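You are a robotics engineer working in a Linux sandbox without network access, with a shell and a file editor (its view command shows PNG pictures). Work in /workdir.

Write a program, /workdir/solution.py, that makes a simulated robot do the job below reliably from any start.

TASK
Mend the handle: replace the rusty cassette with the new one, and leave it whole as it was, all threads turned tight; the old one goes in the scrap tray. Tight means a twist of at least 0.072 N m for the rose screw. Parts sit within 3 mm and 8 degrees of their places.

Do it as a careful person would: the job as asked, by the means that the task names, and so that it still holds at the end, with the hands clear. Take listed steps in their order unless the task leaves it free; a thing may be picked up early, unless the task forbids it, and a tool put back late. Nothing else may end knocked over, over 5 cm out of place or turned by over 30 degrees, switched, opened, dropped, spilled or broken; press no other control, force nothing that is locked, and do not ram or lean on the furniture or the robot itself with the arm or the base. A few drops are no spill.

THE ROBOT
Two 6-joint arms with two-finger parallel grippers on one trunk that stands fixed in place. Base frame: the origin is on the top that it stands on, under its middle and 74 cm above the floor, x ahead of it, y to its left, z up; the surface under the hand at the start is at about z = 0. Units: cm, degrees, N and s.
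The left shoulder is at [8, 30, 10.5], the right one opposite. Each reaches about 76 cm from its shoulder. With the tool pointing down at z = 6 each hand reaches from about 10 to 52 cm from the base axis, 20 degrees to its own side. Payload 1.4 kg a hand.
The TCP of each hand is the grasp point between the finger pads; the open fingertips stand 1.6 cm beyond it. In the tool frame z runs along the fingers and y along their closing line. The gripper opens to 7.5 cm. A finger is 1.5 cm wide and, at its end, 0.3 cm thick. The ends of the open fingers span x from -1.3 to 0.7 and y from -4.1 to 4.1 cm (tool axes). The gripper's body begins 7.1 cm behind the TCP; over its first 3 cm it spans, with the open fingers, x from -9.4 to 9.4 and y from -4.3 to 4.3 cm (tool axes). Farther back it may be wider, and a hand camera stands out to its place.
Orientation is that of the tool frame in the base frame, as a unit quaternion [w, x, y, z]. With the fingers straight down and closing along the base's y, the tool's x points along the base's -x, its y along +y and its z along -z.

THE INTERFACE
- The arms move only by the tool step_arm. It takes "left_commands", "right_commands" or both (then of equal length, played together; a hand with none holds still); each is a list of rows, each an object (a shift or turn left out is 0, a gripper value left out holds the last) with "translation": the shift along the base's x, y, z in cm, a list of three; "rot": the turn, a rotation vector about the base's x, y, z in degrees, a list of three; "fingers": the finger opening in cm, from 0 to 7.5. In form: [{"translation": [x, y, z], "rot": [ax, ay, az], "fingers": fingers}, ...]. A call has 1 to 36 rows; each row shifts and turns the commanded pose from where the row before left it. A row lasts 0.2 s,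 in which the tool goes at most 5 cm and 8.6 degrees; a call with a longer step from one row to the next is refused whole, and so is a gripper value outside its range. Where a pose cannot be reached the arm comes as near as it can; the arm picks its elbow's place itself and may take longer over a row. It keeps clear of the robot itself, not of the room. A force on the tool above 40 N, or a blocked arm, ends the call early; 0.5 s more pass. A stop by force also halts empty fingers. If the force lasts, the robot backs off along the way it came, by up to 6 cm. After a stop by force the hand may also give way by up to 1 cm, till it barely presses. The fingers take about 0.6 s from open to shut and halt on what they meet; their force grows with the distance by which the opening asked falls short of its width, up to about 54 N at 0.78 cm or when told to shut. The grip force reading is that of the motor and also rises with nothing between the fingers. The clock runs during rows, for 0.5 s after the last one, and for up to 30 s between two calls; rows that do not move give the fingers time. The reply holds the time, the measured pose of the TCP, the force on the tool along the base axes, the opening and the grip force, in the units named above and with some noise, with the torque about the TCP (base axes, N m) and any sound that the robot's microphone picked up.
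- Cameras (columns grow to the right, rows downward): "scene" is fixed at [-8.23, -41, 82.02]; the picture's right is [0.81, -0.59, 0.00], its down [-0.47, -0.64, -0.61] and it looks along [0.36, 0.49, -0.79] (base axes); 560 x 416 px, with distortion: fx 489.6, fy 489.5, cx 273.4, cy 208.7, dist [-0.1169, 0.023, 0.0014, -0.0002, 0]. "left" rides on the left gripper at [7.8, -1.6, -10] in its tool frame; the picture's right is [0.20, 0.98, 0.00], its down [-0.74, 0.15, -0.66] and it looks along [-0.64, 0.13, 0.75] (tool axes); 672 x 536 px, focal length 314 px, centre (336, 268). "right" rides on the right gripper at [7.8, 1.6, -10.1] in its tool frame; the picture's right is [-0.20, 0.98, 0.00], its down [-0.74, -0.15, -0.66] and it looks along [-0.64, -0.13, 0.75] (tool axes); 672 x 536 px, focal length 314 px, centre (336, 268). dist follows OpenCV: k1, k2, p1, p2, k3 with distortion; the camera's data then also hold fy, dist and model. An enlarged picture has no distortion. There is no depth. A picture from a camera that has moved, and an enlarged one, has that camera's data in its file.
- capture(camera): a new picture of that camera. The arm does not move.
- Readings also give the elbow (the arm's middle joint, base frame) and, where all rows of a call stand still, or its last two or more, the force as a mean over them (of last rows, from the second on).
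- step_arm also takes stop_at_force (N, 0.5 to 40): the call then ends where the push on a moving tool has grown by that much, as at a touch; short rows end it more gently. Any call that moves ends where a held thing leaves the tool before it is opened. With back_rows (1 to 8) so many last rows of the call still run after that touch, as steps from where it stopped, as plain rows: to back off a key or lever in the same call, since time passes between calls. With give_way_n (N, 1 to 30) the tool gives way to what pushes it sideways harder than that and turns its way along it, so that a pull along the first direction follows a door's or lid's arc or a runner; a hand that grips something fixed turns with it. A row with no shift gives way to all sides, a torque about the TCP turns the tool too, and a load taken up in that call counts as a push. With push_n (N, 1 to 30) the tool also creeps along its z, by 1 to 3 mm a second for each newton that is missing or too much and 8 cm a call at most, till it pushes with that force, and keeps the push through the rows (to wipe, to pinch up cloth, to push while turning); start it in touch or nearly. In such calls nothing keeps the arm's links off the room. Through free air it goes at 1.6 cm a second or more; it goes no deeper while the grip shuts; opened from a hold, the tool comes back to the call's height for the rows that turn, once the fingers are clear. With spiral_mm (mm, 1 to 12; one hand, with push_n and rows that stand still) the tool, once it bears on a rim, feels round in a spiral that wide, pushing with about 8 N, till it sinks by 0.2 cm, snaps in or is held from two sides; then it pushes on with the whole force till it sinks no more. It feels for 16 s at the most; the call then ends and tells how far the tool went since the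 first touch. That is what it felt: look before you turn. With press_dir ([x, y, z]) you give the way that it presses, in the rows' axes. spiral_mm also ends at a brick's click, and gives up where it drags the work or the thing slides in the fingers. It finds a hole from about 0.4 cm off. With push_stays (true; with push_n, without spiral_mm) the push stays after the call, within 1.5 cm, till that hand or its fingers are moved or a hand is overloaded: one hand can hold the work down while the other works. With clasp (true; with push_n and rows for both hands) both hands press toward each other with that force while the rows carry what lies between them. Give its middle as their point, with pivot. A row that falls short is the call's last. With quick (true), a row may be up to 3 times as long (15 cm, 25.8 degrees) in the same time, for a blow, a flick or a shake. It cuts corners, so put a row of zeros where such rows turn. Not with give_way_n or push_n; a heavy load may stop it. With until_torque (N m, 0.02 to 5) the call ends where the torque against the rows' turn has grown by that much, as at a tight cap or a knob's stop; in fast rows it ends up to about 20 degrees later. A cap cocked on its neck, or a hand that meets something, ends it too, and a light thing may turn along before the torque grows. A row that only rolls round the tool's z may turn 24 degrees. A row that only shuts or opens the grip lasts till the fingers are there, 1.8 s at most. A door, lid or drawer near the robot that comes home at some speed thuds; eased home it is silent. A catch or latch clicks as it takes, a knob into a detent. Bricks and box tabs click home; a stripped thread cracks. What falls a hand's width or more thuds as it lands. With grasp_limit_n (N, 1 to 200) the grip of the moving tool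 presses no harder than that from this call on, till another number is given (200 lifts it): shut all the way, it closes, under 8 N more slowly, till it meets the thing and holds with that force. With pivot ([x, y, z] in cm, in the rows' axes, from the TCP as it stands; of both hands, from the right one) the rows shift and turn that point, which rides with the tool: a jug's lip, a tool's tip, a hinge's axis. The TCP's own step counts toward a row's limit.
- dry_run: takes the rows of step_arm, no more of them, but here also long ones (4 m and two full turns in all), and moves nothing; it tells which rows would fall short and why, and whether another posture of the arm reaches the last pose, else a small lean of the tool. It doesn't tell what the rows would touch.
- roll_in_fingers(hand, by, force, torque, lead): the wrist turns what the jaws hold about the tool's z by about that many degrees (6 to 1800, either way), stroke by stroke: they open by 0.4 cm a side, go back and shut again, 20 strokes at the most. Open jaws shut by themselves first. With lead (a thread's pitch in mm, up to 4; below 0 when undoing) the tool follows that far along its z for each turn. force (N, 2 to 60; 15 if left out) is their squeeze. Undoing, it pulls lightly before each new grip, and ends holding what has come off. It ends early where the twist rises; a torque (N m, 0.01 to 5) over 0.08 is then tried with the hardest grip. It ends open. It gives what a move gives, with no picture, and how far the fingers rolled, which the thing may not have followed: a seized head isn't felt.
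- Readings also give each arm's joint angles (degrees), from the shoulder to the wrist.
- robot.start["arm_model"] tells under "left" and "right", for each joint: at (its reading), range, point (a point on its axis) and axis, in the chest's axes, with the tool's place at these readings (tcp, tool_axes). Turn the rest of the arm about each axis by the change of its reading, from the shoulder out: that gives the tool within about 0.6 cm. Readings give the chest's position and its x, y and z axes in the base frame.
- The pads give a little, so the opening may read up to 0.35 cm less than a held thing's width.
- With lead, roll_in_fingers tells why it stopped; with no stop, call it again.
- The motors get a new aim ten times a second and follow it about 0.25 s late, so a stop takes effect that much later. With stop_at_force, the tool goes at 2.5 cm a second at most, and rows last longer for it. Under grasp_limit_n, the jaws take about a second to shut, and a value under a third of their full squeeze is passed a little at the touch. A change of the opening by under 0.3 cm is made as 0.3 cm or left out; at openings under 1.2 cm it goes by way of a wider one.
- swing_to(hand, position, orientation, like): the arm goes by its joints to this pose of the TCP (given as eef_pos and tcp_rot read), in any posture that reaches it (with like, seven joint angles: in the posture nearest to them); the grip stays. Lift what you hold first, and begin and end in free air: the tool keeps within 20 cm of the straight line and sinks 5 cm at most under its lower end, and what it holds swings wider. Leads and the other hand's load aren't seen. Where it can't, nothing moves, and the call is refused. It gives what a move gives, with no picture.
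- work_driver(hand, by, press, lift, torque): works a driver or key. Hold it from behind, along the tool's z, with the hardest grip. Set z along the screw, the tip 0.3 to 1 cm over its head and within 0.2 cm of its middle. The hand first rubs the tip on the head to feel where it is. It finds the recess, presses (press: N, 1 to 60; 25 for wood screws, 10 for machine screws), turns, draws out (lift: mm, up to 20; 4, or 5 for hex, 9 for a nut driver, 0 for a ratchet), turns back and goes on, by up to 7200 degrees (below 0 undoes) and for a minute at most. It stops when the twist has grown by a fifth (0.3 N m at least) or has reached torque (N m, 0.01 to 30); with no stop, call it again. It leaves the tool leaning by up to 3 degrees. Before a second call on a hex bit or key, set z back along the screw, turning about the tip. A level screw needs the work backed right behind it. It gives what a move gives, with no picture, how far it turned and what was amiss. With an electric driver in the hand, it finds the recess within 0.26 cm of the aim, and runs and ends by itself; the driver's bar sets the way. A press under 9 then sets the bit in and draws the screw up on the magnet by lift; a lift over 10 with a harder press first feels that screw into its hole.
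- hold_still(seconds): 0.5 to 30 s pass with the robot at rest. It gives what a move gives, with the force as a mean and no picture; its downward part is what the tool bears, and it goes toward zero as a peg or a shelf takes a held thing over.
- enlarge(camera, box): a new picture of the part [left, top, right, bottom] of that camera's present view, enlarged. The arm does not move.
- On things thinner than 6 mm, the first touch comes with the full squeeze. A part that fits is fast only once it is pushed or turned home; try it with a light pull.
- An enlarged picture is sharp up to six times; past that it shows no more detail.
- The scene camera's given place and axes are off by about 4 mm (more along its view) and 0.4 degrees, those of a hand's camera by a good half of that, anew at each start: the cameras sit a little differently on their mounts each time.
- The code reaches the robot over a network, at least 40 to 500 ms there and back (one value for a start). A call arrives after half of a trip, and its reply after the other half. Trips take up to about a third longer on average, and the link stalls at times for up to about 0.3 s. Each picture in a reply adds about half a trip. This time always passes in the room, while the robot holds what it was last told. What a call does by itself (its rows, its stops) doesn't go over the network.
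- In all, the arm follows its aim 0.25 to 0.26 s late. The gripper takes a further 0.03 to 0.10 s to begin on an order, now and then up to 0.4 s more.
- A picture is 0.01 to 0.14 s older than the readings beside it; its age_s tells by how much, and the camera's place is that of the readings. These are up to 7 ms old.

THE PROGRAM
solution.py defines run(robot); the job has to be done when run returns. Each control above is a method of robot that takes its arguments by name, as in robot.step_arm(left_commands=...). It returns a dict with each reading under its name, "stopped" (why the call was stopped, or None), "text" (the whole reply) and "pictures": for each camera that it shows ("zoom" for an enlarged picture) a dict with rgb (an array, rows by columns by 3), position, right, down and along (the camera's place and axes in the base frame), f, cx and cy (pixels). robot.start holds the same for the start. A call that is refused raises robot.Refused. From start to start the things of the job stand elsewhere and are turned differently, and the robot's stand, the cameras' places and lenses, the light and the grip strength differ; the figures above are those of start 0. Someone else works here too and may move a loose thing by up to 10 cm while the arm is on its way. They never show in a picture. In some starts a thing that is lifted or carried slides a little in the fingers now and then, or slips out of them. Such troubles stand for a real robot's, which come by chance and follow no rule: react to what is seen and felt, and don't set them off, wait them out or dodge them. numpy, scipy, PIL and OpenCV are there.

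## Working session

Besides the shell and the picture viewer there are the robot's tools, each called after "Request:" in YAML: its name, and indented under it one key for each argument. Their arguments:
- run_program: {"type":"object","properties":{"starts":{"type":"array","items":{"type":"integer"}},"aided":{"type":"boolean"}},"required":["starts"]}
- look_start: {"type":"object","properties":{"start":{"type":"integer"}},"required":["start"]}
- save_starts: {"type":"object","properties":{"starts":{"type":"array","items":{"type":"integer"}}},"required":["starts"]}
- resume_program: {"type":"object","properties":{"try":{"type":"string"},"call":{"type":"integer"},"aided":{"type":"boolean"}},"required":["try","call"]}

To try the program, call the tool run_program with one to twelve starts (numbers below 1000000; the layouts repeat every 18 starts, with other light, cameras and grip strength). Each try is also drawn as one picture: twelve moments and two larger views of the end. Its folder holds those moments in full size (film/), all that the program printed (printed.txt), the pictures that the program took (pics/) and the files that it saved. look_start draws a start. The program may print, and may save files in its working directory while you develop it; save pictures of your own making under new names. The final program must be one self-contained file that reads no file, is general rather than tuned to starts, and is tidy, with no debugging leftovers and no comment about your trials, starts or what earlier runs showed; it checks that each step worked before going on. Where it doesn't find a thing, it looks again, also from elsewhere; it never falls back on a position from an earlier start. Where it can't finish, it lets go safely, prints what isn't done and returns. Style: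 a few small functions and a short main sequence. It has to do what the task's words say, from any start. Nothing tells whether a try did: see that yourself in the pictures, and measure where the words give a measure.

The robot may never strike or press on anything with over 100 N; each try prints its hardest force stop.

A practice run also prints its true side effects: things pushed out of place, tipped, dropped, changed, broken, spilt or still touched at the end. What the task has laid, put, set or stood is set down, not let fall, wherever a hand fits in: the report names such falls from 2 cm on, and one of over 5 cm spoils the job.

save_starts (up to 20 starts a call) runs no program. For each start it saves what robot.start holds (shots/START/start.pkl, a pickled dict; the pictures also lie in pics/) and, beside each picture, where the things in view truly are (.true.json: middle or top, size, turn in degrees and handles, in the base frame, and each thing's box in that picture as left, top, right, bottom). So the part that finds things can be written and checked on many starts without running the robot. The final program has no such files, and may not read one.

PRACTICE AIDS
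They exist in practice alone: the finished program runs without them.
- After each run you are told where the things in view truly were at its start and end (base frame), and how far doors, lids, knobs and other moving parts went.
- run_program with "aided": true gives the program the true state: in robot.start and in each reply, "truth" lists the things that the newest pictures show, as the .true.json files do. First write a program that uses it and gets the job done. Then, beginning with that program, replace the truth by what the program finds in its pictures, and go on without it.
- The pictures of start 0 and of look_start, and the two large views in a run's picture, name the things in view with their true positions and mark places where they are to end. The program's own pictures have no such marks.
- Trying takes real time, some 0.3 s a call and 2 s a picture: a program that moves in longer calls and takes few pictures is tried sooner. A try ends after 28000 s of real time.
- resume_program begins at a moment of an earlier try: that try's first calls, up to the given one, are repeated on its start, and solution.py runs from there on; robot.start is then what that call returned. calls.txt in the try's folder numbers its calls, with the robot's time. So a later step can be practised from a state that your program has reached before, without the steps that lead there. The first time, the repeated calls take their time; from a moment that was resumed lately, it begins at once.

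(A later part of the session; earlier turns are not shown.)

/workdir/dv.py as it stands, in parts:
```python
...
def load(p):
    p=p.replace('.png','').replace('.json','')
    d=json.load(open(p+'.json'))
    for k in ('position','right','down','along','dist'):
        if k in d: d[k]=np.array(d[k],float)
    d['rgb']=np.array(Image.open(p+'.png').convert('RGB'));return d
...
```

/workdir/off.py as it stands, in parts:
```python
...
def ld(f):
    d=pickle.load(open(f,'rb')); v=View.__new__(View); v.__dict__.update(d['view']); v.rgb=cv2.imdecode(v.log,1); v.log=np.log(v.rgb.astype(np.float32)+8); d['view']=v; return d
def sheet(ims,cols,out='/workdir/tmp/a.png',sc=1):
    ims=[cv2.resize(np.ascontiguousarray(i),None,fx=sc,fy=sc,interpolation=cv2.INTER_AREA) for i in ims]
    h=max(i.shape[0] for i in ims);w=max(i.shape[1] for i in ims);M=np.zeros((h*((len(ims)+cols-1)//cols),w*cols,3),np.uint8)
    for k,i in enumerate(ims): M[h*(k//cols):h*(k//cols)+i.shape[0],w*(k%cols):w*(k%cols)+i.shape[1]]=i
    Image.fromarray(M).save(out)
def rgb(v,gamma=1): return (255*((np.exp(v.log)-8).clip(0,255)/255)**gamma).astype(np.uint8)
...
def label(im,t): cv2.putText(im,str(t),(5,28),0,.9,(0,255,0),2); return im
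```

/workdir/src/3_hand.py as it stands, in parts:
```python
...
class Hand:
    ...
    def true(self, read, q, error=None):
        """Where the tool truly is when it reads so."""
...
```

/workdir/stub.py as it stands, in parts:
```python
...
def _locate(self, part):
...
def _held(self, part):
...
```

```bash
cd /workdir; cat src/4_job.py
```

```text
# ---------------------------------------------------------------- the things

@dataclass(eq=False)
class Part:
    """A round part. Its frame T lies at the middle of its underside, and has no yaw when it is mounted."""
    name: str
    radius: float
    height: float
    seat: float             # the height of its underside when mounted
    tip: float              # the fingertips' height over its underside when it is held
    period: int = 180       # it looks the same after this turn
    yaws: tuple = tuple(range(-180, 180, 15))   # from where it can be gripped
    bar: float = 0          # the length of its bar along y
    snaps: bool = False     # it is a push fit
    T: np.ndarray = None

    def mounted(self):
        return [flat(0, 0, self.seat, yaw) for yaw in range(0, 360, self.period)]

    def solids(self):
        """As boxes with rounded corners: frame, x0, x1, y0, y1, radius, top."""
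        top = self.T[2, 3] + max(self.height, 2.9 * (self.name == "plate"))
        return [(self.T, 0, 0, 0, 0, self.radius, top), (self.T, 0, 0, 0, self.bar - .9, .9, top)]


# Table, door, latch, tabs, screw stand and spindle.
FIXED = [(np.eye(4), *solid) for solid in [
    (0, 0, 0, 0, 200, 0), (-7, 7, -6, 15, 0, DOOR_TOP), (-1.5, 1.5, -7.6, -6, 0, 3), (-9.4, 9.4, 3, 6, 0, 1),
    (7.5, 14.5, -15.5, -12.5, .3, 1.9), (-.4, .4, -.4, .4, 0, SPINDLE_TOP)]]
FINGER = np.array([[x, thick * side, z] for x, thick, z in [
    (.6, .35, 1.6), (-.6, .35, 1.6), (.7, .6, 0), (-1.3, .5, .4), (1, 1.2, -1.5), (-2.5, 1, -1), (2, 2.5, -4),
    (-3, 2.5, -4)] for side in (0, 1)])
BODY = grid(np.linspace(-4.5, 9.4, 15), np.linspace(-4.3, 4.3, 9), [-7.1])
NARROW, WIDE = 1.45, 2.3    # the openings round a screw, and round one that may lean
PLAY_OPEN = 1.4             # the fingers come round a part with so much to spare


def hand_points(opening):
    finger = FINGER + [0, opening / 2, 0]
    return np.r_[finger, finger * [1, -1, 1], BODY]


def clear(points, solids, margin=.25):
    return not any(((outside(apply(inv(T), points), *box) < radius + margin) & (points[:, 2] < top + .05)).any()
                   for T, *box, radius, top in solids)


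def on_spindle(T):
    return norm(T[:2, 3]) < .6


def way_out(T):
    """How far a part at T has to go straight up to be free."""
    return SPINDLE_TOP + .4 - T[2, 3] if on_spindle(T) else 3


def grasp(part, yaw, lean):
    """The tool's pose in the part's frame."""
    return pose([0, 0, part.tip + .55 * np.sin(np.radians(lean))], down(yaw, lean)) @ pose([0, 0, -TIP])


def spots(places, z, yaws=range(0, 360, 30)):
    return [flat(x, y, z, yaw) for x, y in places for yaw in yaws]


# ---------------------------------------------------------------- the work

class Job:
    def __init__(self, robot):
        self.robot = robot
        self.hands = [Hand(robot, side) for side in ("left", "right")]
        self.hand, self.held = None, None
        self.lever = Part("lever", 1.1, 4, 6.1, 2, period=360, yaws=(-90, 90), bar=11, snaps=True)
        self.cover = Part("cover", 2.8, 2.6, 3.5, .9, period=360, yaws=(-105, -90, -75, 75, 90, 105), snaps=True)
        self.plate = Part("plate", 2.47, .8, 4.5, .3)
        self.rusty = Part("rusty cassette", 2.42, 1, 3.5, .25)
        self.new = Part("new cassette", 2.42, 1, 3.5, .25)
        self.parts = [self.lever, self.cover, self.plate, self.rusty, self.new]
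        for part in self.parts[:4]:
            part.T = part.mounted()[0]
        self.tray = None

    # ---- hands

    def use(self, hand):
        if self.hand not in (None, hand):
            self.go_home()
        self.hand = hand

    def go_home(self):
        hand, self.hand = self.hand, None
        hand.travel(hand.true(hand.home, hand.joints(hand.home)), fingers=7.5)

    def survey(self):
        """Finds the door, and lets each hand learn its errors by it."""
        scene = View(self.robot.start["pictures"]["scene"])
        origin = match_door(scene, grid(np.arange(15, 45, .7), np.arange(-35, 25, .7), [0]))[:3, 3]
        print("door", origin, true_things("rose cover"))  #DEV
        for hand in self.hands:
            hand.origin = origin
            self.use(hand)
            towards = np.array([0, 4.5, 0]) - hand.base * [1, 1, 0]
            seen = 0
            for turn, short in ((0, 4), (45, 2), (-45, 2), (20, 8), (-20, 0), (0, 10)):
                spot = hand.base * [1, 1, 0] + unit(towards) * min(norm(towards) - short, 44) + [0, 0, 15]
                hand.travel(pose(spot, down(heading(towards) + turn, 8)))
                if hand.sight_door(first=not seen):
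                    seen += 1
                    if seen == 1:
                        hand.sight_tip(1), hand.sight_tip(-1)
                if seen == 3:
                    break
            if not seen:
                raise Failed(f"the {hand.side} hand does not see the door")

    # ---- planning

    def solids(self, but):
        pole = (pose(-self.hands[0].origin), 0, 0, 0, 0, 5.5, 99)
        tray = [] if self.tray is None else [(self.tray, *box, .1, 2.2) for box in (
            (-6, 6, 5, 5), (-6, 6, -5, -5), (6, 6, -5, 5), (-6, -6, -5, 5))]
        return FIXED + [pole] + tray + [s for p in self.parts if p is not but and p.T is not None for s in p.solids()]

    def usable(self, hand, part, T, G):
        """Whether the hand, with the grasp G, can take the part up from T or leave it there."""
        tool = T @ G
        return (clear(apply(tool, hand_points(2 * part.radius + PLAY_OPEN)), self.solids(part))
                and hand.reaches(tool) and hand.reaches(raised(tool, way_out(T))))

    def plans(self, part, T, places):
        """The ways (hand, grasp, place) to take a part from T to one of the places, the easiest first."""
        for lean in (0, 7, 14, 21):
            ways = [(hand, grasp(part, yaw, lean)) for hand in self.hands for yaw in part.yaws]
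            for hand, G in sorted(ways, key=lambda way: way[0].effort(T @ way[1]) + min(
                    way[0].effort(place @ way[1]) for place in places)):
                if self.usable(hand, part, T, G):
                    yield from ((hand, G, place) for place in self.fit_for(hand, part, G, places))

    def fit_for(self, hand, part, G, places):
        places = sorted(places, key=lambda place: hand.effort(place @ G))
        return (place for place in places if self.usable(hand, part, place, G))

    def plan(self, part, places):
        """The first leg of the part's way: straight to a place, or to the door's top for a new grip."""
        for way in self.plans(part, part.T, places):
            return way
        for spot in self.free(part, spots(HANDOVER, DOOR_TOP, range(0, 180, 30))):
            if next(self.plans(part, spot, places), None):
                for way in self.plans(part, part.T, [spot, spot @ flat(0, 0, 0, 180)]):
                    return way
        raise Failed(f"no hand can take the {part.name} where it has to go")

    def free(self, part, places):
        body = np.r_[circle(part.radius, part.height)[0], grid([-.9, .9], np.linspace(0, part.bar, 6), [part.height])]
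        body[:, 2] -= .8
        return [place for place in places if clear(apply(place, body), self.solids(part)[len(FIXED):], .5)]

    # ---- moving parts

    def bring(self, part, places):
        """Takes the part to one of the places."""
        for _ in range(8):
            try:
                if self.held is None:
                    hand, G, place = self.plan(part, places)
                    print("PLAN", part.name, hand.side, "yaw", round(yaw_of(part.T @ G)), "->", round(yaw_of(place @ G)), "lean", round(180 - tilt_of(G)), place[:3, 3], TRUTH.get("t"), "call", TRUTH.get("n"))  #DEV
                    self.use(hand)
                    if not self.pick(part, G):
                        continue
                self.put(part, place)
                if any(near(part.T, place, part.period) for place in places):
                    return
            except Failed as trouble:
                print(f"{part.name}: {trouble}")
                raise  #DEV
        raise Failed(f"the {part.name} could not be moved")

    def pick(self, part, G):
        hand, expected = self.hand, part.T
        hand.travel(raised(part.T @ G, way_out(part.T)), fingers=min(7.5, 2 * part.radius + PLAY_OPEN))
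        hand.sight_door()
        self.locate(part)
        if not near(part.T, expected, part.period):
            return False
        goal = part.T @ G
        hand.settle(raised(goal, min(way_out(part.T), part.height + .3)), .12)
        if not hand.move(goal, speed=.8, stop_at_force=12):
            raise Failed("the fingers met something")
        hand.settle(goal)
        hand.grip(0)
        print("   gripped", hand.width, hand.force, (inv(goal) @ hand.tool)[:3, 3])  #DEV
        if abs(hand.width - 2 * part.radius) > .5:
            raise Failed("it is not between the fingers")
        self.held = inv(G)
        if not hand.move(raised(goal, way_out(part.T)), speed=.8):
            raise Failed("it does not come up")
        print("   lifted", hand.width, hand.force, (inv(raised(goal, way_out(part.T))) @ hand.tool)[:3, 3])  #DEV
        return True

    def put(self, part, place):
        hand = self.hand
        hand.travel(raised(place, way_out(place) + .5) @ inv(self.held))
        hand.sight_door()
        self.see_held(part)
        goal = place @ inv(self.held)
        hand.settle(raised(goal, way_out(place) - .1 if on_spindle(place) else 2), .05)
        hand.move(raised(goal, -.2), speed=.4, stop_at_force=8)
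        print("   lowered", hand.force, (hand.tool - goal)[:3, 3], rotvec(hand.tool[:3, :3] @ goal[:3, :3].T))  #DEV
        if (hand.tool - goal)[2, 3] > (.8 if part.snaps or not on_spindle(place) else .25):
            raise Failed("it does not go down")
        if part.snaps and on_spindle(place):
            self.snap_home(goal)
        else:
            hand.move(raised(goal, max(0, (hand.tool - goal)[2, 3])))
        part.T, self.held = place, None
        hand.grip(min(7.5, 2 * part.radius + PLAY_OPEN))
        hand.move(raised(goal, way_out(place)))
        self.locate(part)

    def snap_home(self, goal):
        """Presses harder and harder till the part is heard to snap."""
        hand = self.hand
        hand.heard = ""
        for depth in np.arange(1, 3, .3):
            pressed = hand.move(raised(goal, -depth), speed=.2)
            print("   pressed", hand.force, (hand.tool - goal)[:3, 3], hand.width)  #DEV
            if "snap" in hand.heard or not pressed:
                break
        hand.move(raised(hand.tool, .1))
        if "snap" not in hand.heard:
            raise Failed("it does not snap home")

    # ---- screws

    def choose_stroke(self, y):
        """Takes the hand that can turn farthest at the screw. Gives the yaws of its stroke to the left."""
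        def stroke(hand):
            runs = groupby(range(-88, 89, 8), lambda yaw: hand.reaches(at_screw(y * 1.4, yaw, PLATE_TOP + 1.3)))
            return max((list(run) for reached, run in runs if reached), key=len, default=[])

        self.use(max(self.hands, key=lambda hand: len(stroke(hand)) + 2 * (hand is self.hand)))
        yaws = stroke(self.hand)
        if len(yaws) < 4:
            raise Failed("no hand reaches the screws")
        return steps(yaws[0], yaws[-1])

    def feel_plate(self, y, yaw):
        """Lowers the fingers round the screw. Gives the height at which they touch the plate."""
        hand = self.hand
        hand.travel(at_screw(y, yaw, SPINDLE_TOP + 1.5), fingers=WIDE)
        hand.sight_door()
        way = [hand.within_reach(at_screw(y, yaw, z)) for z in (SPINDLE_TOP + .3, 7.6)]
        hand.follow(way, speed=.5, stop_at_force=10)
        hand.settle(way[-1], .05)
        dump("screw", hand, hand.zoom([0, y, PLATE_TOP], 7)); screws(hand, "before")  #DEV
        hand.move(at_screw(y, yaw, PLATE_TOP + .4), speed=.3, stop_at_force=8)
        hand.move(at_screw(y, yaw, PLATE_TOP - .5), speed=.1, stop_at_force=4)
        print("   touch", hand.force, hand.tool[:3, 3])  #DEV
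        if abs(hand.tool[2, 3] - TIP - PLATE_TOP) > .3:
            raise Failed("the fingers do not come down round the screw")
        return hand.tool[2, 3] - TIP

    def stroke(self, y, yaws, z, opening=NARROW, pace=25, **options):
        """Grips the screw with the tips at height z and turns it through the yaws. Tells whether it held it."""
        hand = self.hand
        self.roll_back(y, yaws[0], opening)
        rows = hand.rows([at_screw(y, yaws[0], z)], .8) + [{}, {"fingers": 0}]
        turn = [at_screw(y, yaw, z) for yaw in yaws[1:]]
        if pace > 8:
            hand.step(rows + hand.rows(turn, turn=pace) + [{}], quick=True)
        elif hand.step(rows + [{}]):
            hand.step(hand.rows(turn, turn=pace) + [{}], **options)
        print("    ", (hand.tool - at_screw(y, 0, z))[:3, 3], round(z, 2), hand.force, hand.twist, hand.width, TRUTH["t"])  #DEV
        return .55 < hand.width < 1

    def roll_back(self, y, yaw, opening=NARROW):
        """Lets go and turns to the yaw, above the screw and away from the spindle."""
        hand, above = self.hand, PLATE_TOP + 1.3
        yaws, goal = steps(wrap(yaw_of(hand.tool) - 90 * np.sign(y)), yaw), at_screw(y, yaw, above)
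        rows = [{"fingers": max(hand.width, NARROW)}] + hand.rows([at_screw(y * 1.05, yaws[0], above)]) + [{}]
        rows += hand.rows([at_screw(y * 1.4, yaw, above) for yaw in yaws[1:]], turn=25)
        hand.step(rows + hand.rows([goal]) + [{"fingers": opening}], quick=True)
        print("  | back", (hand.tool - goal)[:3, 3], hand.force, end="")  #DEV
        if norm((hand.tool - goal)[:3, 3]) > .2:
            hand.settle(goal, .1)

    def spin(self, y, yaws, level, out, turns):
        """Turns a screw that stands out by so many turns. After a missed grip it starts from square on."""
        way, misses = np.sign(yaws[-1] - yaws[0]), 0
        while turns > 0:
            stroke = yaws[np.argmax(abs(yaws) < 52):] if out < .3 or misses else yaws
            if self.stroke(y, stroke, level + np.clip(PITCH * out, 0, .3)):
                turns, out, misses = turns - np.ptp(stroke) / 360, out + way * np.ptp(stroke) / 360, 0
            elif (misses := misses + 1) > 2:
                raise Failed("the fingers have lost the screw")

    def leave_screw(self, y, yaws):
        self.roll_back(y, square_on(yaws))
        way = [self.hand.within_reach(at_screw(y * 1.4, square_on(yaws), z)) for z in (7, 10)]
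        self.hand.follow(way, stop_at_force=15)
        dump("screwed", self.hand, self.hand.look()); screws(self.hand, "after", True)  #DEV

    def undo(self, y, turns=THREAD + 1.1):
        yaws = self.choose_stroke(y)
        print("SCREW", y, self.hand.side, yaws[0], yaws[-1], TRUTH.get("t"), "call", TRUTH.get("n"))  #DEV
        self.spin(y, yaws, self.feel_plate(y, square_on(yaws)), 0, turns)
        self.leave_screw(y, yaws)

    def tighten(self, y):
        """Stands the loose screw up in its thread, runs it down, and turns on till the fingers slip."""
        yaws = self.choose_stroke(y)[::-1]
        print("SCREW", y, self.hand.side, yaws[0], yaws[-1], TRUTH.get("t"), "call", TRUTH.get("n"))  #DEV
        level = self.feel_plate(y, square_on(yaws))
        for _ in range(3):
            self.stroke(y, steps(square_on(yaws), yaws[abs(yaws).argmax()]), level + .3, WIDE)
            screws(self.hand, "stood")  #DEV
        self.spin(y, yaws, level, THREAD - .3, THREAD - 1)
        firm, stops = yaws[np.argmax(abs(yaws) < 52):], 0
        for _ in range(int(4 * 360 / np.ptp(firm))):
            held = self.stroke(y, firm, level + .05, pace=8, until_torque=1.6 * TIGHT)
            stops = stops + 1 if held and self.hand.stopped else 0
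            screws(self.hand, f"stops {stops}", True)  #DEV
            if stops == 2:
                break
        else:
            raise Failed("the screw does not get tight")
        self.stroke(y, firm[:4], level + .05, pace=5)
        self.leave_screw(y, yaws)


def square_on(yaws):
    return np.clip(0, yaws.min(), yaws.max())


def steps(a, b):
    return np.linspace(a, b, int(abs(b - a) / 24) + 2)


def at_screw(y, yaw, z):
    """The tool with its tips at height z round a screw. At yaw 0 the fingers' slim side faces the spindle."""
    return pose([0, y, z + TIP], down(90 * np.sign(y) + yaw))


HANDOVER = [(0, 12.2)]
PARKING = [(4, 7), (-4, 7)]


def near(A, B, period):
    return norm((A - B)[:3, 3]) < .8 and abs(wrap(yaw_of(A) - yaw_of(B), period)) < 8


def run(robot):
    robot = Spy(robot)  #DEV
    job = Job(robot)
    STATE["job"] = job  #DEV
    job.survey()
    job.find_tray()
    job.find(job.new)
    job.bring(job.lever, [flat(-5.3 * np.sign(job.new.T[0, 3]), -7.6, .8)])
    job.bring(job.cover, job.free(job.cover, spots(PARKING, DOOR_TOP, [0])))
    for y in SCREWS:
        job.undo(y)
    job.bring(job.plate, job.free(job.plate, spots(PARKING, DOOR_TOP, [0])))
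    job.bring(job.rusty, [job.tray @ spot for spot in spots([(0, 0)], .4)])
    job.bring(job.new, job.new.mounted())
    job.bring(job.plate, job.plate.mounted())
    for y in SCREWS:
        job.tighten(y)
    job.bring(job.cover, job.cover.mounted())
    job.bring(job.lever, job.lever.mounted())
    job.go_home()
```

View /workdir/start0/pics/000_scene.png

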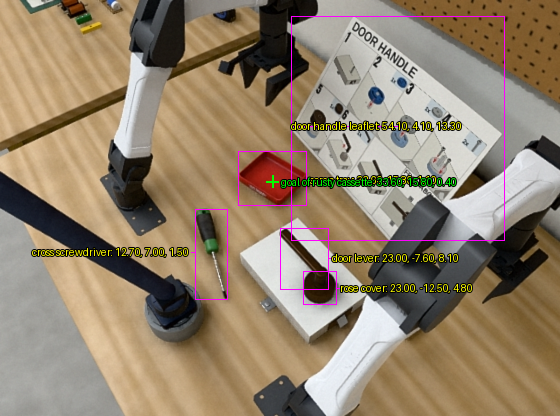

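```bash
cd /workdir; cat off.py mont.py; cat x1.py; cat r.py; ls runs/027_start2 | head -100; ls runs
```

```text
"""offline helpers: from off import *"""
import glob,os,sys,json
OFFLINE=1
exec(''.join(open(f).read() for f in sorted(glob.glob('/workdir/src/[1-4]_*.py')))+open('/workdir/src/dev.py').read())
from PIL import Image
def dump(*a,**k): pass
def ld(f):
    d=pickle.load(open(f,'rb')); v=View.__new__(View); v.__dict__.update(d['view']); v.rgb=cv2.imdecode(v.log,1); v.log=np.log(v.rgb.astype(np.float32)+8); d['view']=v; return d
def sheet(ims,cols,out='/workdir/tmp/a.png',sc=1):
    ims=[cv2.resize(np.ascontiguousarray(i),None,fx=sc,fy=sc,interpolation=cv2.INTER_AREA) for i in ims]
    h=max(i.shape[0] for i in ims);w=max(i.shape[1] for i in ims);M=np.zeros((h*((len(ims)+cols-1)//cols),w*cols,3),np.uint8)
    for k,i in enumerate(ims): M[h*(k//cols):h*(k//cols)+i.shape[0],w*(k%cols):w*(k%cols)+i.shape[1]]=i
    Image.fromarray(M).save(out)
def rgb(v,gamma=1): return (255*((np.exp(v.log)-8).clip(0,255)/255)**gamma).astype(np.uint8)
def dots(im,uv,c=(255,0,255),r=1):
    for q in np.reshape(uv,(-1,2)): cv2.circle(im,tuple(int(x) for x in np.rint(q)),r,c,-1)
    return im
def label(im,t): cv2.putText(im,str(t),(5,28),0,.9,(0,255,0),2); return im
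import sys
from PIL import Image, ImageDraw
# usage: mont.py out cols scale files...
out,cols,sc=sys.argv[1],int(sys.argv[2]),float(sys.argv[3])
fs=sys.argv[4:]
ims=[Image.open(f).convert('RGB') for f in fs]
ims=[i.resize((int(i.width*sc),int(i.height*sc)),Image.LANCZOS) for i in ims]
w=max(i.width for i in ims);h=max(i.height for i in ims)
M=Image.new('RGB',(w*cols,h*((len(ims)+cols-1)//cols)))
for k,i in enumerate(ims):
    ImageDraw.Draw(i).text((3,3),'/'.join(fs[k].split('/')[-3::2]),fill=(255,0,255))
    M.paste(i,(w*(k%cols),h*(k//cols)))
M.save(out)
RESUME=("024_start5",12)
def _st(hand,note,n=1):
    M=[hand.twist]
    for _ in range(n-1): hand.step([{}]); M.append(hand.twist)
    hand.zoom([0,0,5.5],7)
    r=hand.reply; s=hand.side
    print(f"{note:12s} yaw {yaw_of(hand.tool):7.1f} M",np.array(M),'F',hand.force,'w',hand.width,'z',round(hand.tool[2,3],2),[t['yaw'] for t in TRUTH['now'] if t['name']=='rose screw'])
def torque_test(job):
    hand=job.hand; y=-1.8
    level=job.feel_plate(y,8)+.05
    def grip(yaw,**o):
        job.roll_back(y,yaw); print()
        hand.step(hand.rows([at_screw(y,yaw,level)],.8)+[{},{"fingers":0},{},{}],**o)
    def turn(a,b,n):
        for yaw in np.linspace(a,b,n+1)[1:]:
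            hand.step(hand.rows([at_screw(y,yaw,level)])+[{}]); _st(hand,f'to {yaw:.0f}',2)
    for k in range(6):
        job.stroke(y,steps(8,88),level); _st(hand,'undo')
        w=[t['yaw'] for t in TRUTH['now'] if t['name']=='rose screw'][1]
        if (w-173)%360>150: break
    for k in range(4):
        grip(68); turn(68,8,6)
    for k in range(5):
        job.stroke(y,steps(8,88),level); _st(hand,'undo')
    for k in range(10):
        grip(88)
        hand.step(hand.rows([at_screw(y,yaw,level) for yaw in steps(88,8)[1:]],turn=25)+[{}],quick=True,until_torque=.1); _st(hand,'until .1')
    for tq in (.12,.12,.15,.15,.2,.2):
        grip(48)
        hand.step(hand.rows([at_screw(y,yaw,level) for yaw in np.linspace(48,8,6)[1:]])+[{}],until_torque=tq); _st(hand,f'until {tq}')
    raise SystemExit
def plan(job,part,places): torque_test(job)
Job.plan=plan
RESUME=("022_start5",10)
calls.txt
d001_tip.pkl
d002_tip.pkl
d003_tip.pkl
d004_tip.pkl
d005_scene.pkl
d006_scene.pkl
d007_wide.pkl
d008_locate.pkl
d009_held.pkl
d010_wide.pkl
d011_locate.pkl
d012_wide.pkl
d013_locate.pkl
d014_held.pkl
d015_wide.pkl
d016_locate.pkl
d017_screw.pkl
d018_screwed.pkl
d019_screw.pkl
d020_screwed.pkl
d021_wide.pkl
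d022_locate.pkl
d023_held.pkl
d024_wide.pkl
d025_locate.pkl
d026_wide.pkl
d027_locate.pkl
d028_nodoor.pkl
d029_held.pkl
d030_wide.pkl
d031_locate.pkl
d032_wide.pkl
d033_locate.pkl
d034_held.pkl
d035_wide.pkl
d036_locate.pkl
d037_wide.pkl
d038_locate.pkl
d039_held.pkl
d040_wide.pkl
d041_locate.pkl
d042_screw.pkl
d043_screwed.pkl
d044_screw.pkl
d045_screwed.pkl
d046_wide.pkl
d047_locate.pkl
d048_wide.pkl
d049_locate.pkl
d050_held.pkl
d051_wide.pkl
d052_locate.pkl
d053_wide.pkl
d054_locate.pkl
d055_held.pkl
d056_wide.pkl
d057_locate.pkl
film
film.png
pics
printed.txt
solution.py
step01.pkl
step02.pkl
step03.pkl
step04.pkl
step05.pkl
step06.pkl
step07.pkl
step08.pkl
step09.pkl
step10.pkl
step11.pkl
step12.pkl
step13.pkl
002_start13
003_start13
004_start13
005_start0
005_start1
005_start14
005_start7
006_start9
007_start5
008_start5
009_start5
010_start5
011_start5
012_start5
013_start5
014_start1
014_start5
015_start5
016_start5
017_start5
018_start5
019_start5
020_start5
021_start5
022_start5
023_start5
024_start5
025_start5
026_start5
027_start0
027_start1
027_start10
027_start12
027_start13
027_start16
027_start2
027_start3
027_start4
027_start6
027_start7
027_start9
```

```bash
cd /workdir; cat > t.py <<'E'
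from off import *
ims=[]
for f in sorted(glob.glob('runs/027_start2/d*_locate.pkl')+glob.glob('runs/027_start2/d*_held.pkl')+glob.glob('runs/027_start2/d*_screw.pkl'))[:30]:
    d=ld(f); ims.append(label(d['view'].rgb.copy(),os.path.basename(f)[:-4]+' '+str(d.get('part'))))
print(len(ims),ims[0].shape)
sheet(ims,6,sc=.45)
E
OMP_NUM_THREADS=1 python3 t.py
```

```text
29 (536, 672, 3)
```

View /workdir/tmp/a.png

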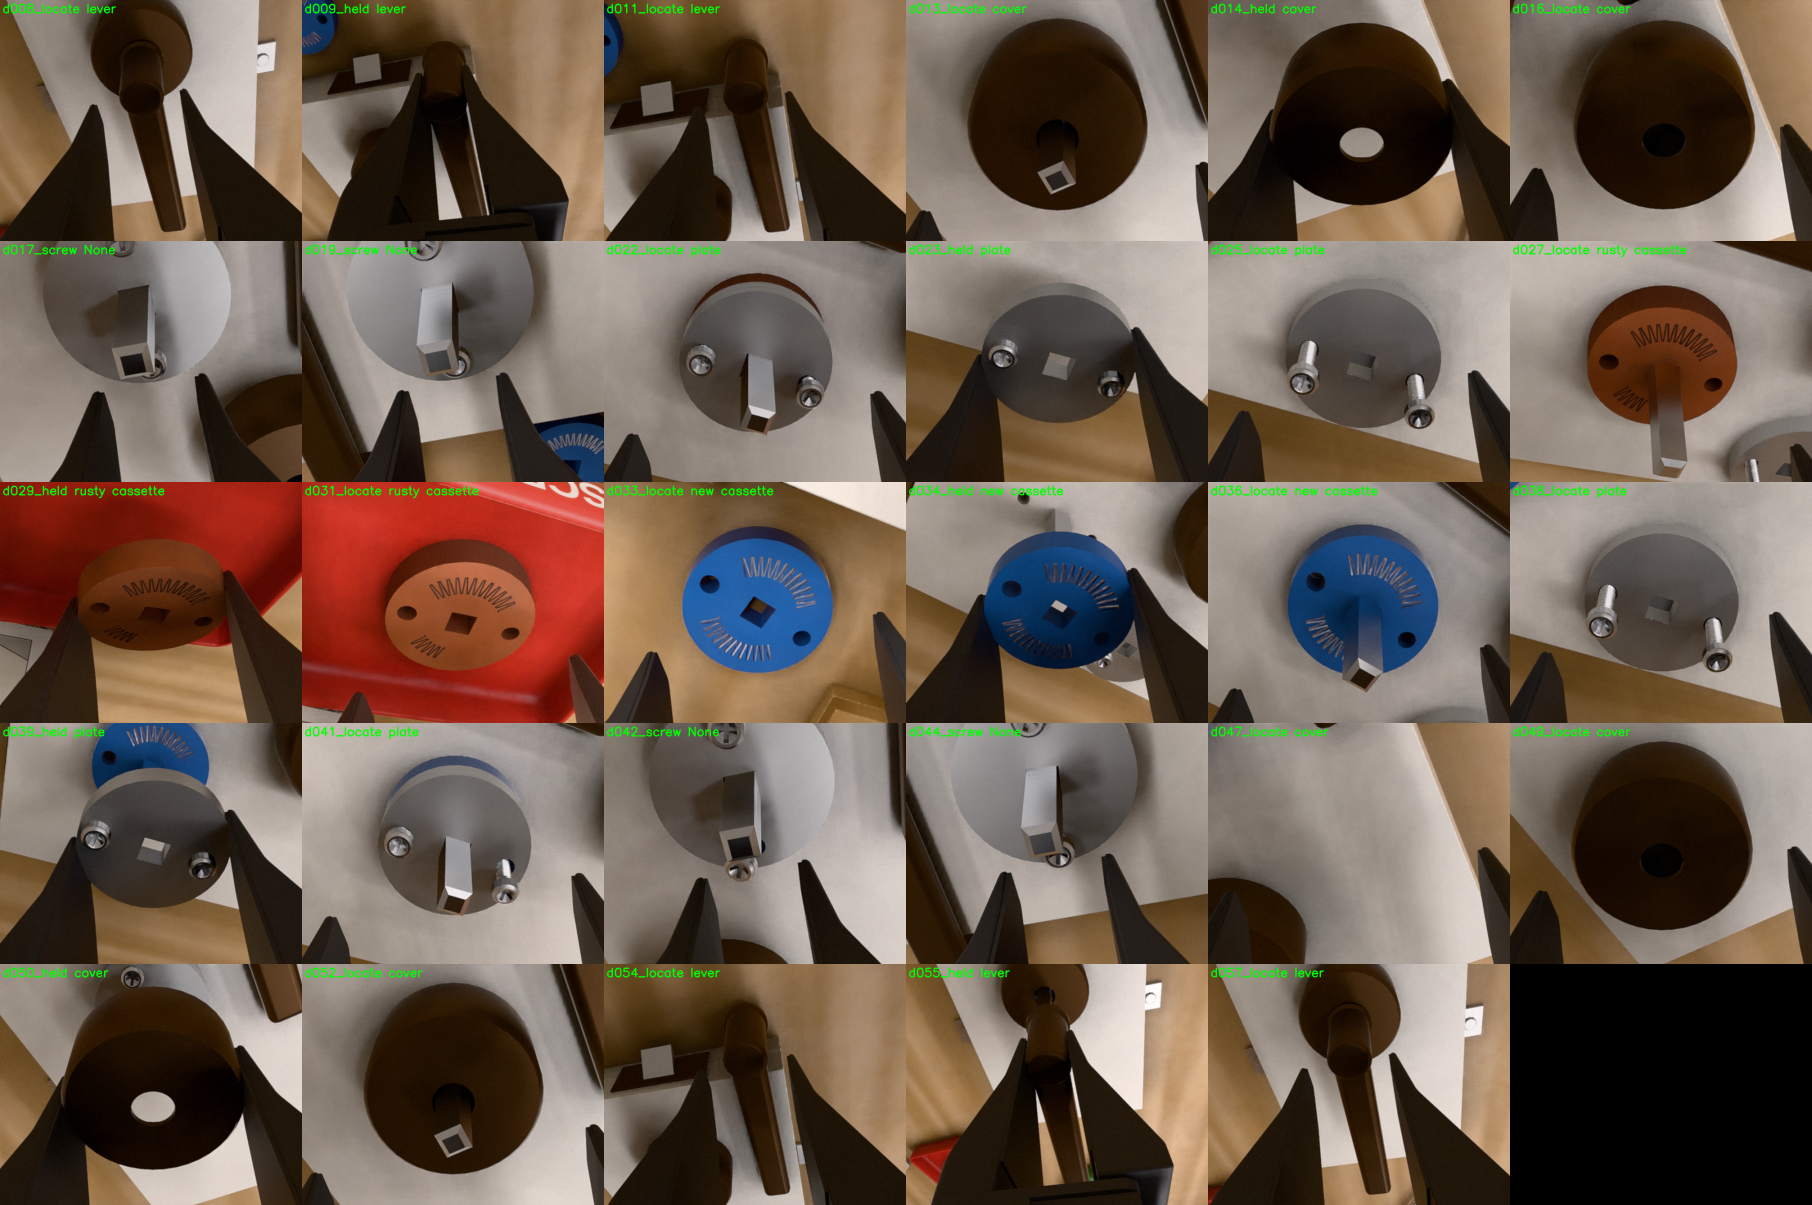

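```bash
cd /workdir; cat > t.py <<'E'
from off import *
ims=[]
for f in ['027_start2/d011_locate','027_start2/d016_locate','027_start2/d055_held','027_start3/d011_locate','027_start4/d016_locate','027_start7/d008_locate']:
    d=ld('runs/'+f+'.pkl'); ims.append(rgb(d['view'],.45))
sheet(ims,3,sc=.9)
d=ld('runs/027_start2/d011_locate.pkl')
for t in d['truth']: print({k:v for k,v in t.items() if k not in('box',)})
E
OMP_NUM_THREADS=1 python3 t.py
```

```text
{'name': 'new cassette', 'centre': [36.4, -33.1, 0.5], 'size': [4.8, 4.9, 1.0], 'yaw': 167.0, 'tilt': 0, 'foot_top_z': [0.0, 1.0]}
{'name': 'rose cover', 'centre': [33.0, -22.5, 4.8], 'size': [5.7, 5.4, 2.6], 'yaw': -90.0, 'tilt': 0, 'foot_top_z': [3.5, 6.1]}
{'name': 'door lever', 'centre': [27.7, -25.1, 2.8], 'size': [12.1, 2.2, 4.0], 'yaw': -90.0, 'tilt': 0, 'foot_top_z': [0.8, 4.8]}
{'name': 'handle scrap', 'top': [49.9, 2.8, 0.4], 'size': [11.4, 9.4], 'yaw': -82.0}
{'name': 'cross screwdriver', 'centre': [32.1, 7.4, 1.5], 'size': [20.4, 3.4, 3.1], 'yaw': -118.0, 'tilt': 0, 'foot_top_z': [0.0, 3.1], 'handles': [[34.8, 12.4, 1.5]]}
{'name': 'scrap tray', 'centre': [49.9, 2.8, 1.1], 'size': [12.0, 10.0, 2.2], 'yaw': -82.0, 'tilt': 0, 'foot_top_z': [0.0, 2.2]}
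{'name': 'door handle leaflet', 'centre': [67.3, -19.7, 13.3], 'size': [42.0, 19.3, 26.5], 'yaw': -91.0, 'tilt': 0, 'foot_top_z': [0.0, 26.5]}
```

View /workdir/tmp/a.png

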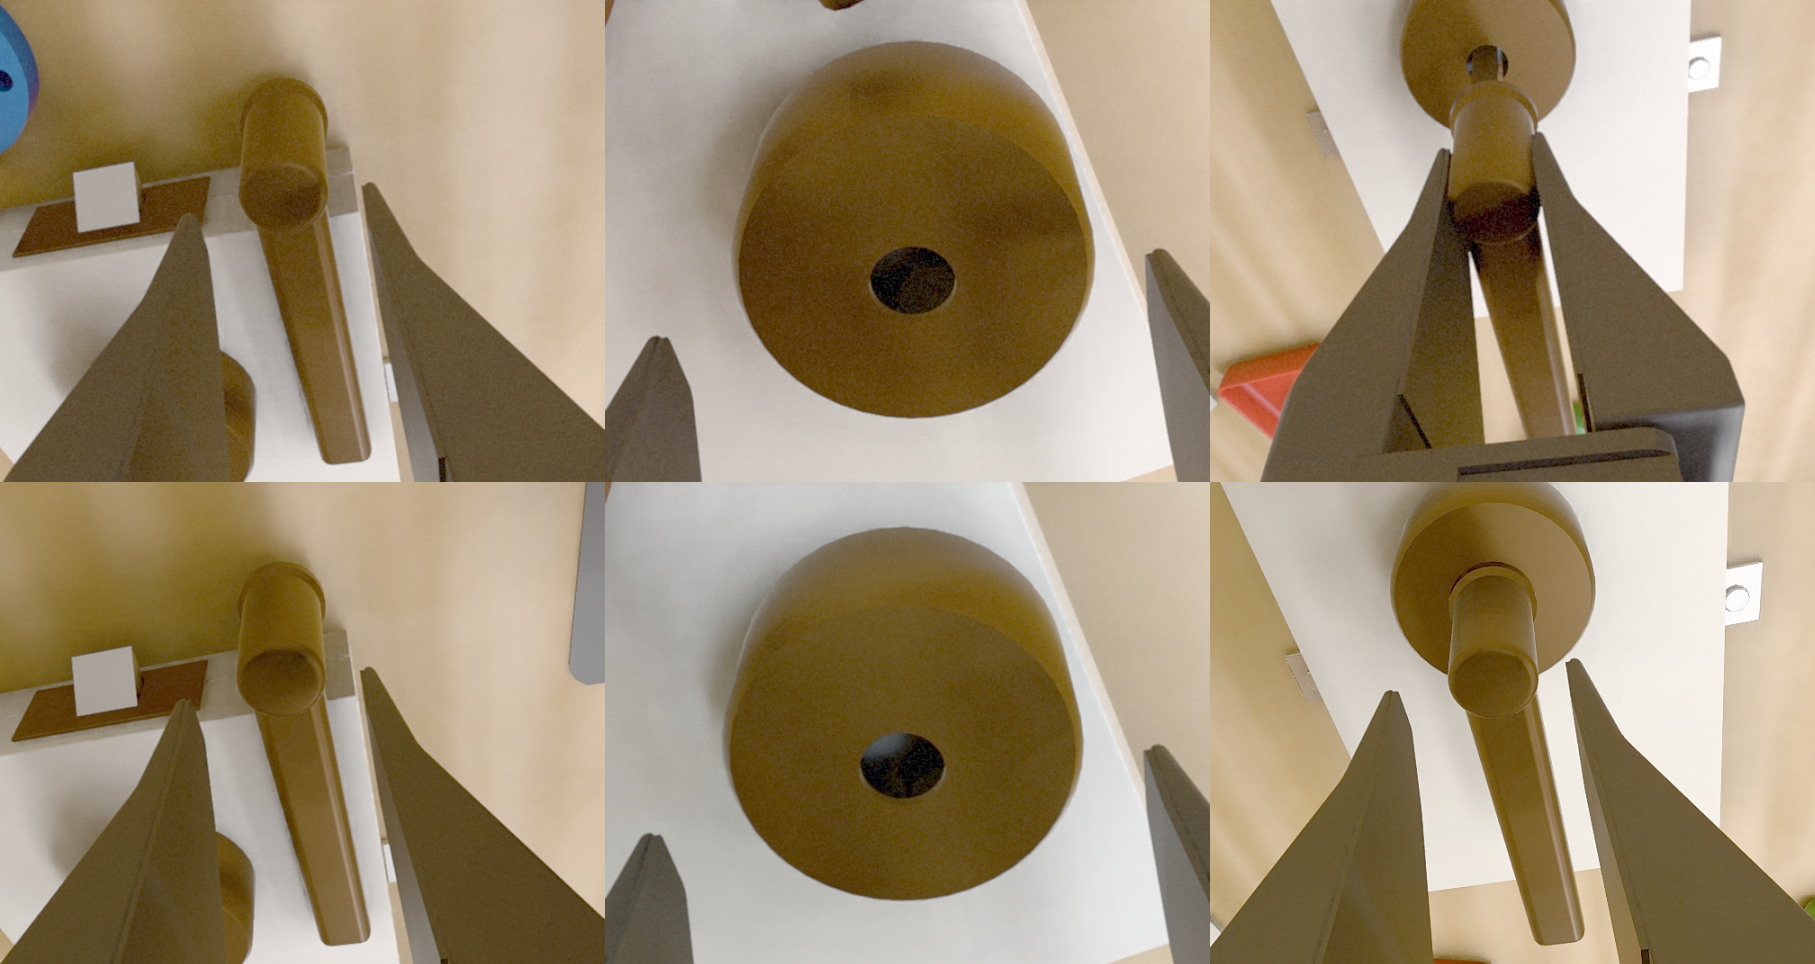

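```bash
cd /workdir; grep -h -A3 "MOVED" runs/027_start{2,7,16}/printed.txt | cut -c1-220 | head -20; grep -h -B1 "MOVED" runs/027_start{2,7,16}/printed.txt | cut -c1-220; python3 - <<'E'
import json,glob
for s in range(18):
    T={}
    for f in glob.glob(f'shots/{s}/pics/*.true.json'):
        j=json.load(open(f)); j=j if isinstance(j,list) else j.get('things',j)
        for t in j: T[t['name']]=t
    g=lambda n:(T[n]['centre'][:2],T[n]['yaw']) if n in T else None
    print(s,g('rose cover'),'new',g('new cassette'),'tray',g('scrap tray'),'sd',g('cross screwdriver'),'leaf',g('door handle leaflet'))
E
```

```text
   !!!! MOVED
PLAN cover right yaw 70 -> 75 lean 0 [0.  0.  3.5] 987.5 call 437
   door right 3 of 3 0.2 [-0.01 -0.   -0.02] [-0.03 -0.03  0.05]
   locate cover [2.7 9.3 3.5] -5 (array([2.7, 9.3, 3.5]), -5) [([35.7, -13.2, 4.8], -95.0, 0)]
--
   !!!! MOVED
PLAN cover right yaw 71 -> 75 lean 0 [0.  0.  3.5] 912.9 call 453
   door right 3 of 3 1.7 [ 0.08 -0.02 -0.05] [-0.06 -0.12 -0.11]
   locate cover [1.2 6.6 3.5] -4 (array([1.2, 6.6, 3.5]), -4) [([34.2, -0.9, 4.8], -94.0, 0)]
--
   !!!! MOVED
PLAN new cassette right yaw 9 -> -195 lean 0 [0.  0.  3.5] 546.4 call 266
   door right 2 of 2 5.1 [0.46 0.16 0.09] [ 0.34  0.03 -0.18]
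   locate new cassette [  0.9 -16.6   0. ] -156 (array([  0.9, -16.6,   0. ]), -156) [([33.9, -14.1, 0.5], 114.0, 0)]
   locate cover [-4.   7.   3.5] 0 (array([2.7, 9.3, 3.5]), -5) [([35.7, -13.2, 4.8], -95.0, 0)]
   !!!! MOVED
--
   locate cover [-3.9  6.9  3.5] 0 (array([1.2, 6.6, 3.5]), -4) [([34.2, -0.9, 4.8], -94.0, 0)]
   !!!! MOVED
--
   locate new cassette [  5.4 -24.9   0. ] -157 (array([  0.9, -16.6,   0. ]), -156) [([33.9, -14.1, 0.5], 114.0, 0)]
   !!!! MOVED
0 ([23.0, -12.5], -90.0) new None tray ([33.6, 15.8], -76.0) sd ([12.7, 7.0], -109.0) leaf ([54.1, 4.1], -96.0)
1 ([28.0, -2.5], -90.0) new ([22.5, -20.5], 69.0) tray ([38.5, 27.8], -76.0) sd ([19.6, 22.6], -113.0) leaf ([57.5, -4.6], -97.0)
2 ([33.0, -22.5], -90.0) new ([36.4, -33.1], 167.0) tray ([49.9, 2.8], -82.0) sd ([32.1, 7.4], -118.0) leaf ([67.3, -19.7], -91.0)
3 ([23.0, -17.5], -90.0) new ([31.5, -44.4], -88.0) tray ([31.2, 17.5], -98.0) sd ([11.0, 10.6], -94.0) leaf ([53.7, -8.4], -101.0)
4 ([28.0, -2.5], -90.0) new ([13.8, -6.8], -51.0) tray ([36.3, 20.9], -111.0) sd ([21.3, 31.2], -109.0) leaf ([57.9, 0.4], -80.0)
5 ([33.0, -7.5], -90.0) new ([19.7, -23.1], -162.0) tray ([46.1, 24.4], -105.0) sd None leaf ([65.0, -11.7], -97.0)
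6 ([33.0, -7.5], -90.0) new ([45.7, -30.2], 122.0) tray ([47.9, 10.0], -84.0) sd ([21.7, 20.5], -128.0) leaf ([68.7, -3.9], -92.0)
7 ([33.0, -7.5], -90.0) new ([17.6, -20.1], 5.0) tray ([45.1, 23.2], -109.0) sd ([18.9, 16.7], -115.0) leaf ([64.3, -7.8], -86.0)
8 ([28.0, -2.5], -90.0) new ([29.6, -14.8], 86.0) tray ([40.9, 28.2], -97.0) sd ([20.7, 29.5], -122.0) leaf ([61.0, 2.5], -98.0)
9 ([33.0, -7.5], -90.0) new ([31.0, -16.8], 157.0) tray ([41.6, 19.9], -116.0) sd ([26.9, 26.5], -66.0) leaf ([61.3, 6.0], -90.0)
10 ([33.0, -12.5], -90.0) new ([16.9, -7.6], 165.0) tray ([43.0, 19.4], -69.0) sd ([26.5, 20.7], -103.0) leaf ([64.8, -12.9], -83.0)
11 ([28.0, -2.5], -90.0) new ([18.8, -15.7], 123.0) tray ([36.3, 30.4], -90.0) sd ([20.8, 21.8], -56.0) leaf ([60.0, -3.4], -94.0)
12 ([23.0, -22.5], -90.0) new ([32.7, -25.4], -123.0) tray ([33.5, 0.7], -90.0) sd ([15.1, 4.8], -84.0) leaf ([57.0, -5.0], -84.0)
13 ([33.0, -17.5], -90.0) new ([19.1, -21.5], -31.0) tray ([41.1, 14.9], -70.0) sd ([25.4, 8.9], -102.0) leaf ([64.3, -5.1], -91.0)
14 ([33.0, -7.5], -90.0) new ([28.7, -20.9], 159.0) tray ([45.5, 25.9], -67.0) sd ([31.9, 19.5], -93.0) leaf ([67.8, 1.9], -96.0)
15 ([28.0, -2.5], -90.0) new ([33.9, -24.7], -72.0) tray ([41.0, 29.5], -63.0) sd ([21.2, 32.2], -122.0) leaf ([57.2, -4.7], -95.0)
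16 ([33.0, 2.5], -90.0) new ([38.4, -22.4], 113.0) tray ([49.2, 31.5], -104.0) sd ([20.4, 26.7], -63.0) leaf ([60.8, -1.0], -98.0)
17 ([33.0, -17.5], -90.0) new ([27.1, -38.9], 119.0) tray ([50.7, 11.6], -58.0) sd ([22.3, 1.5], -106.0) leaf ([61.9, -22.7], -106.0)
```

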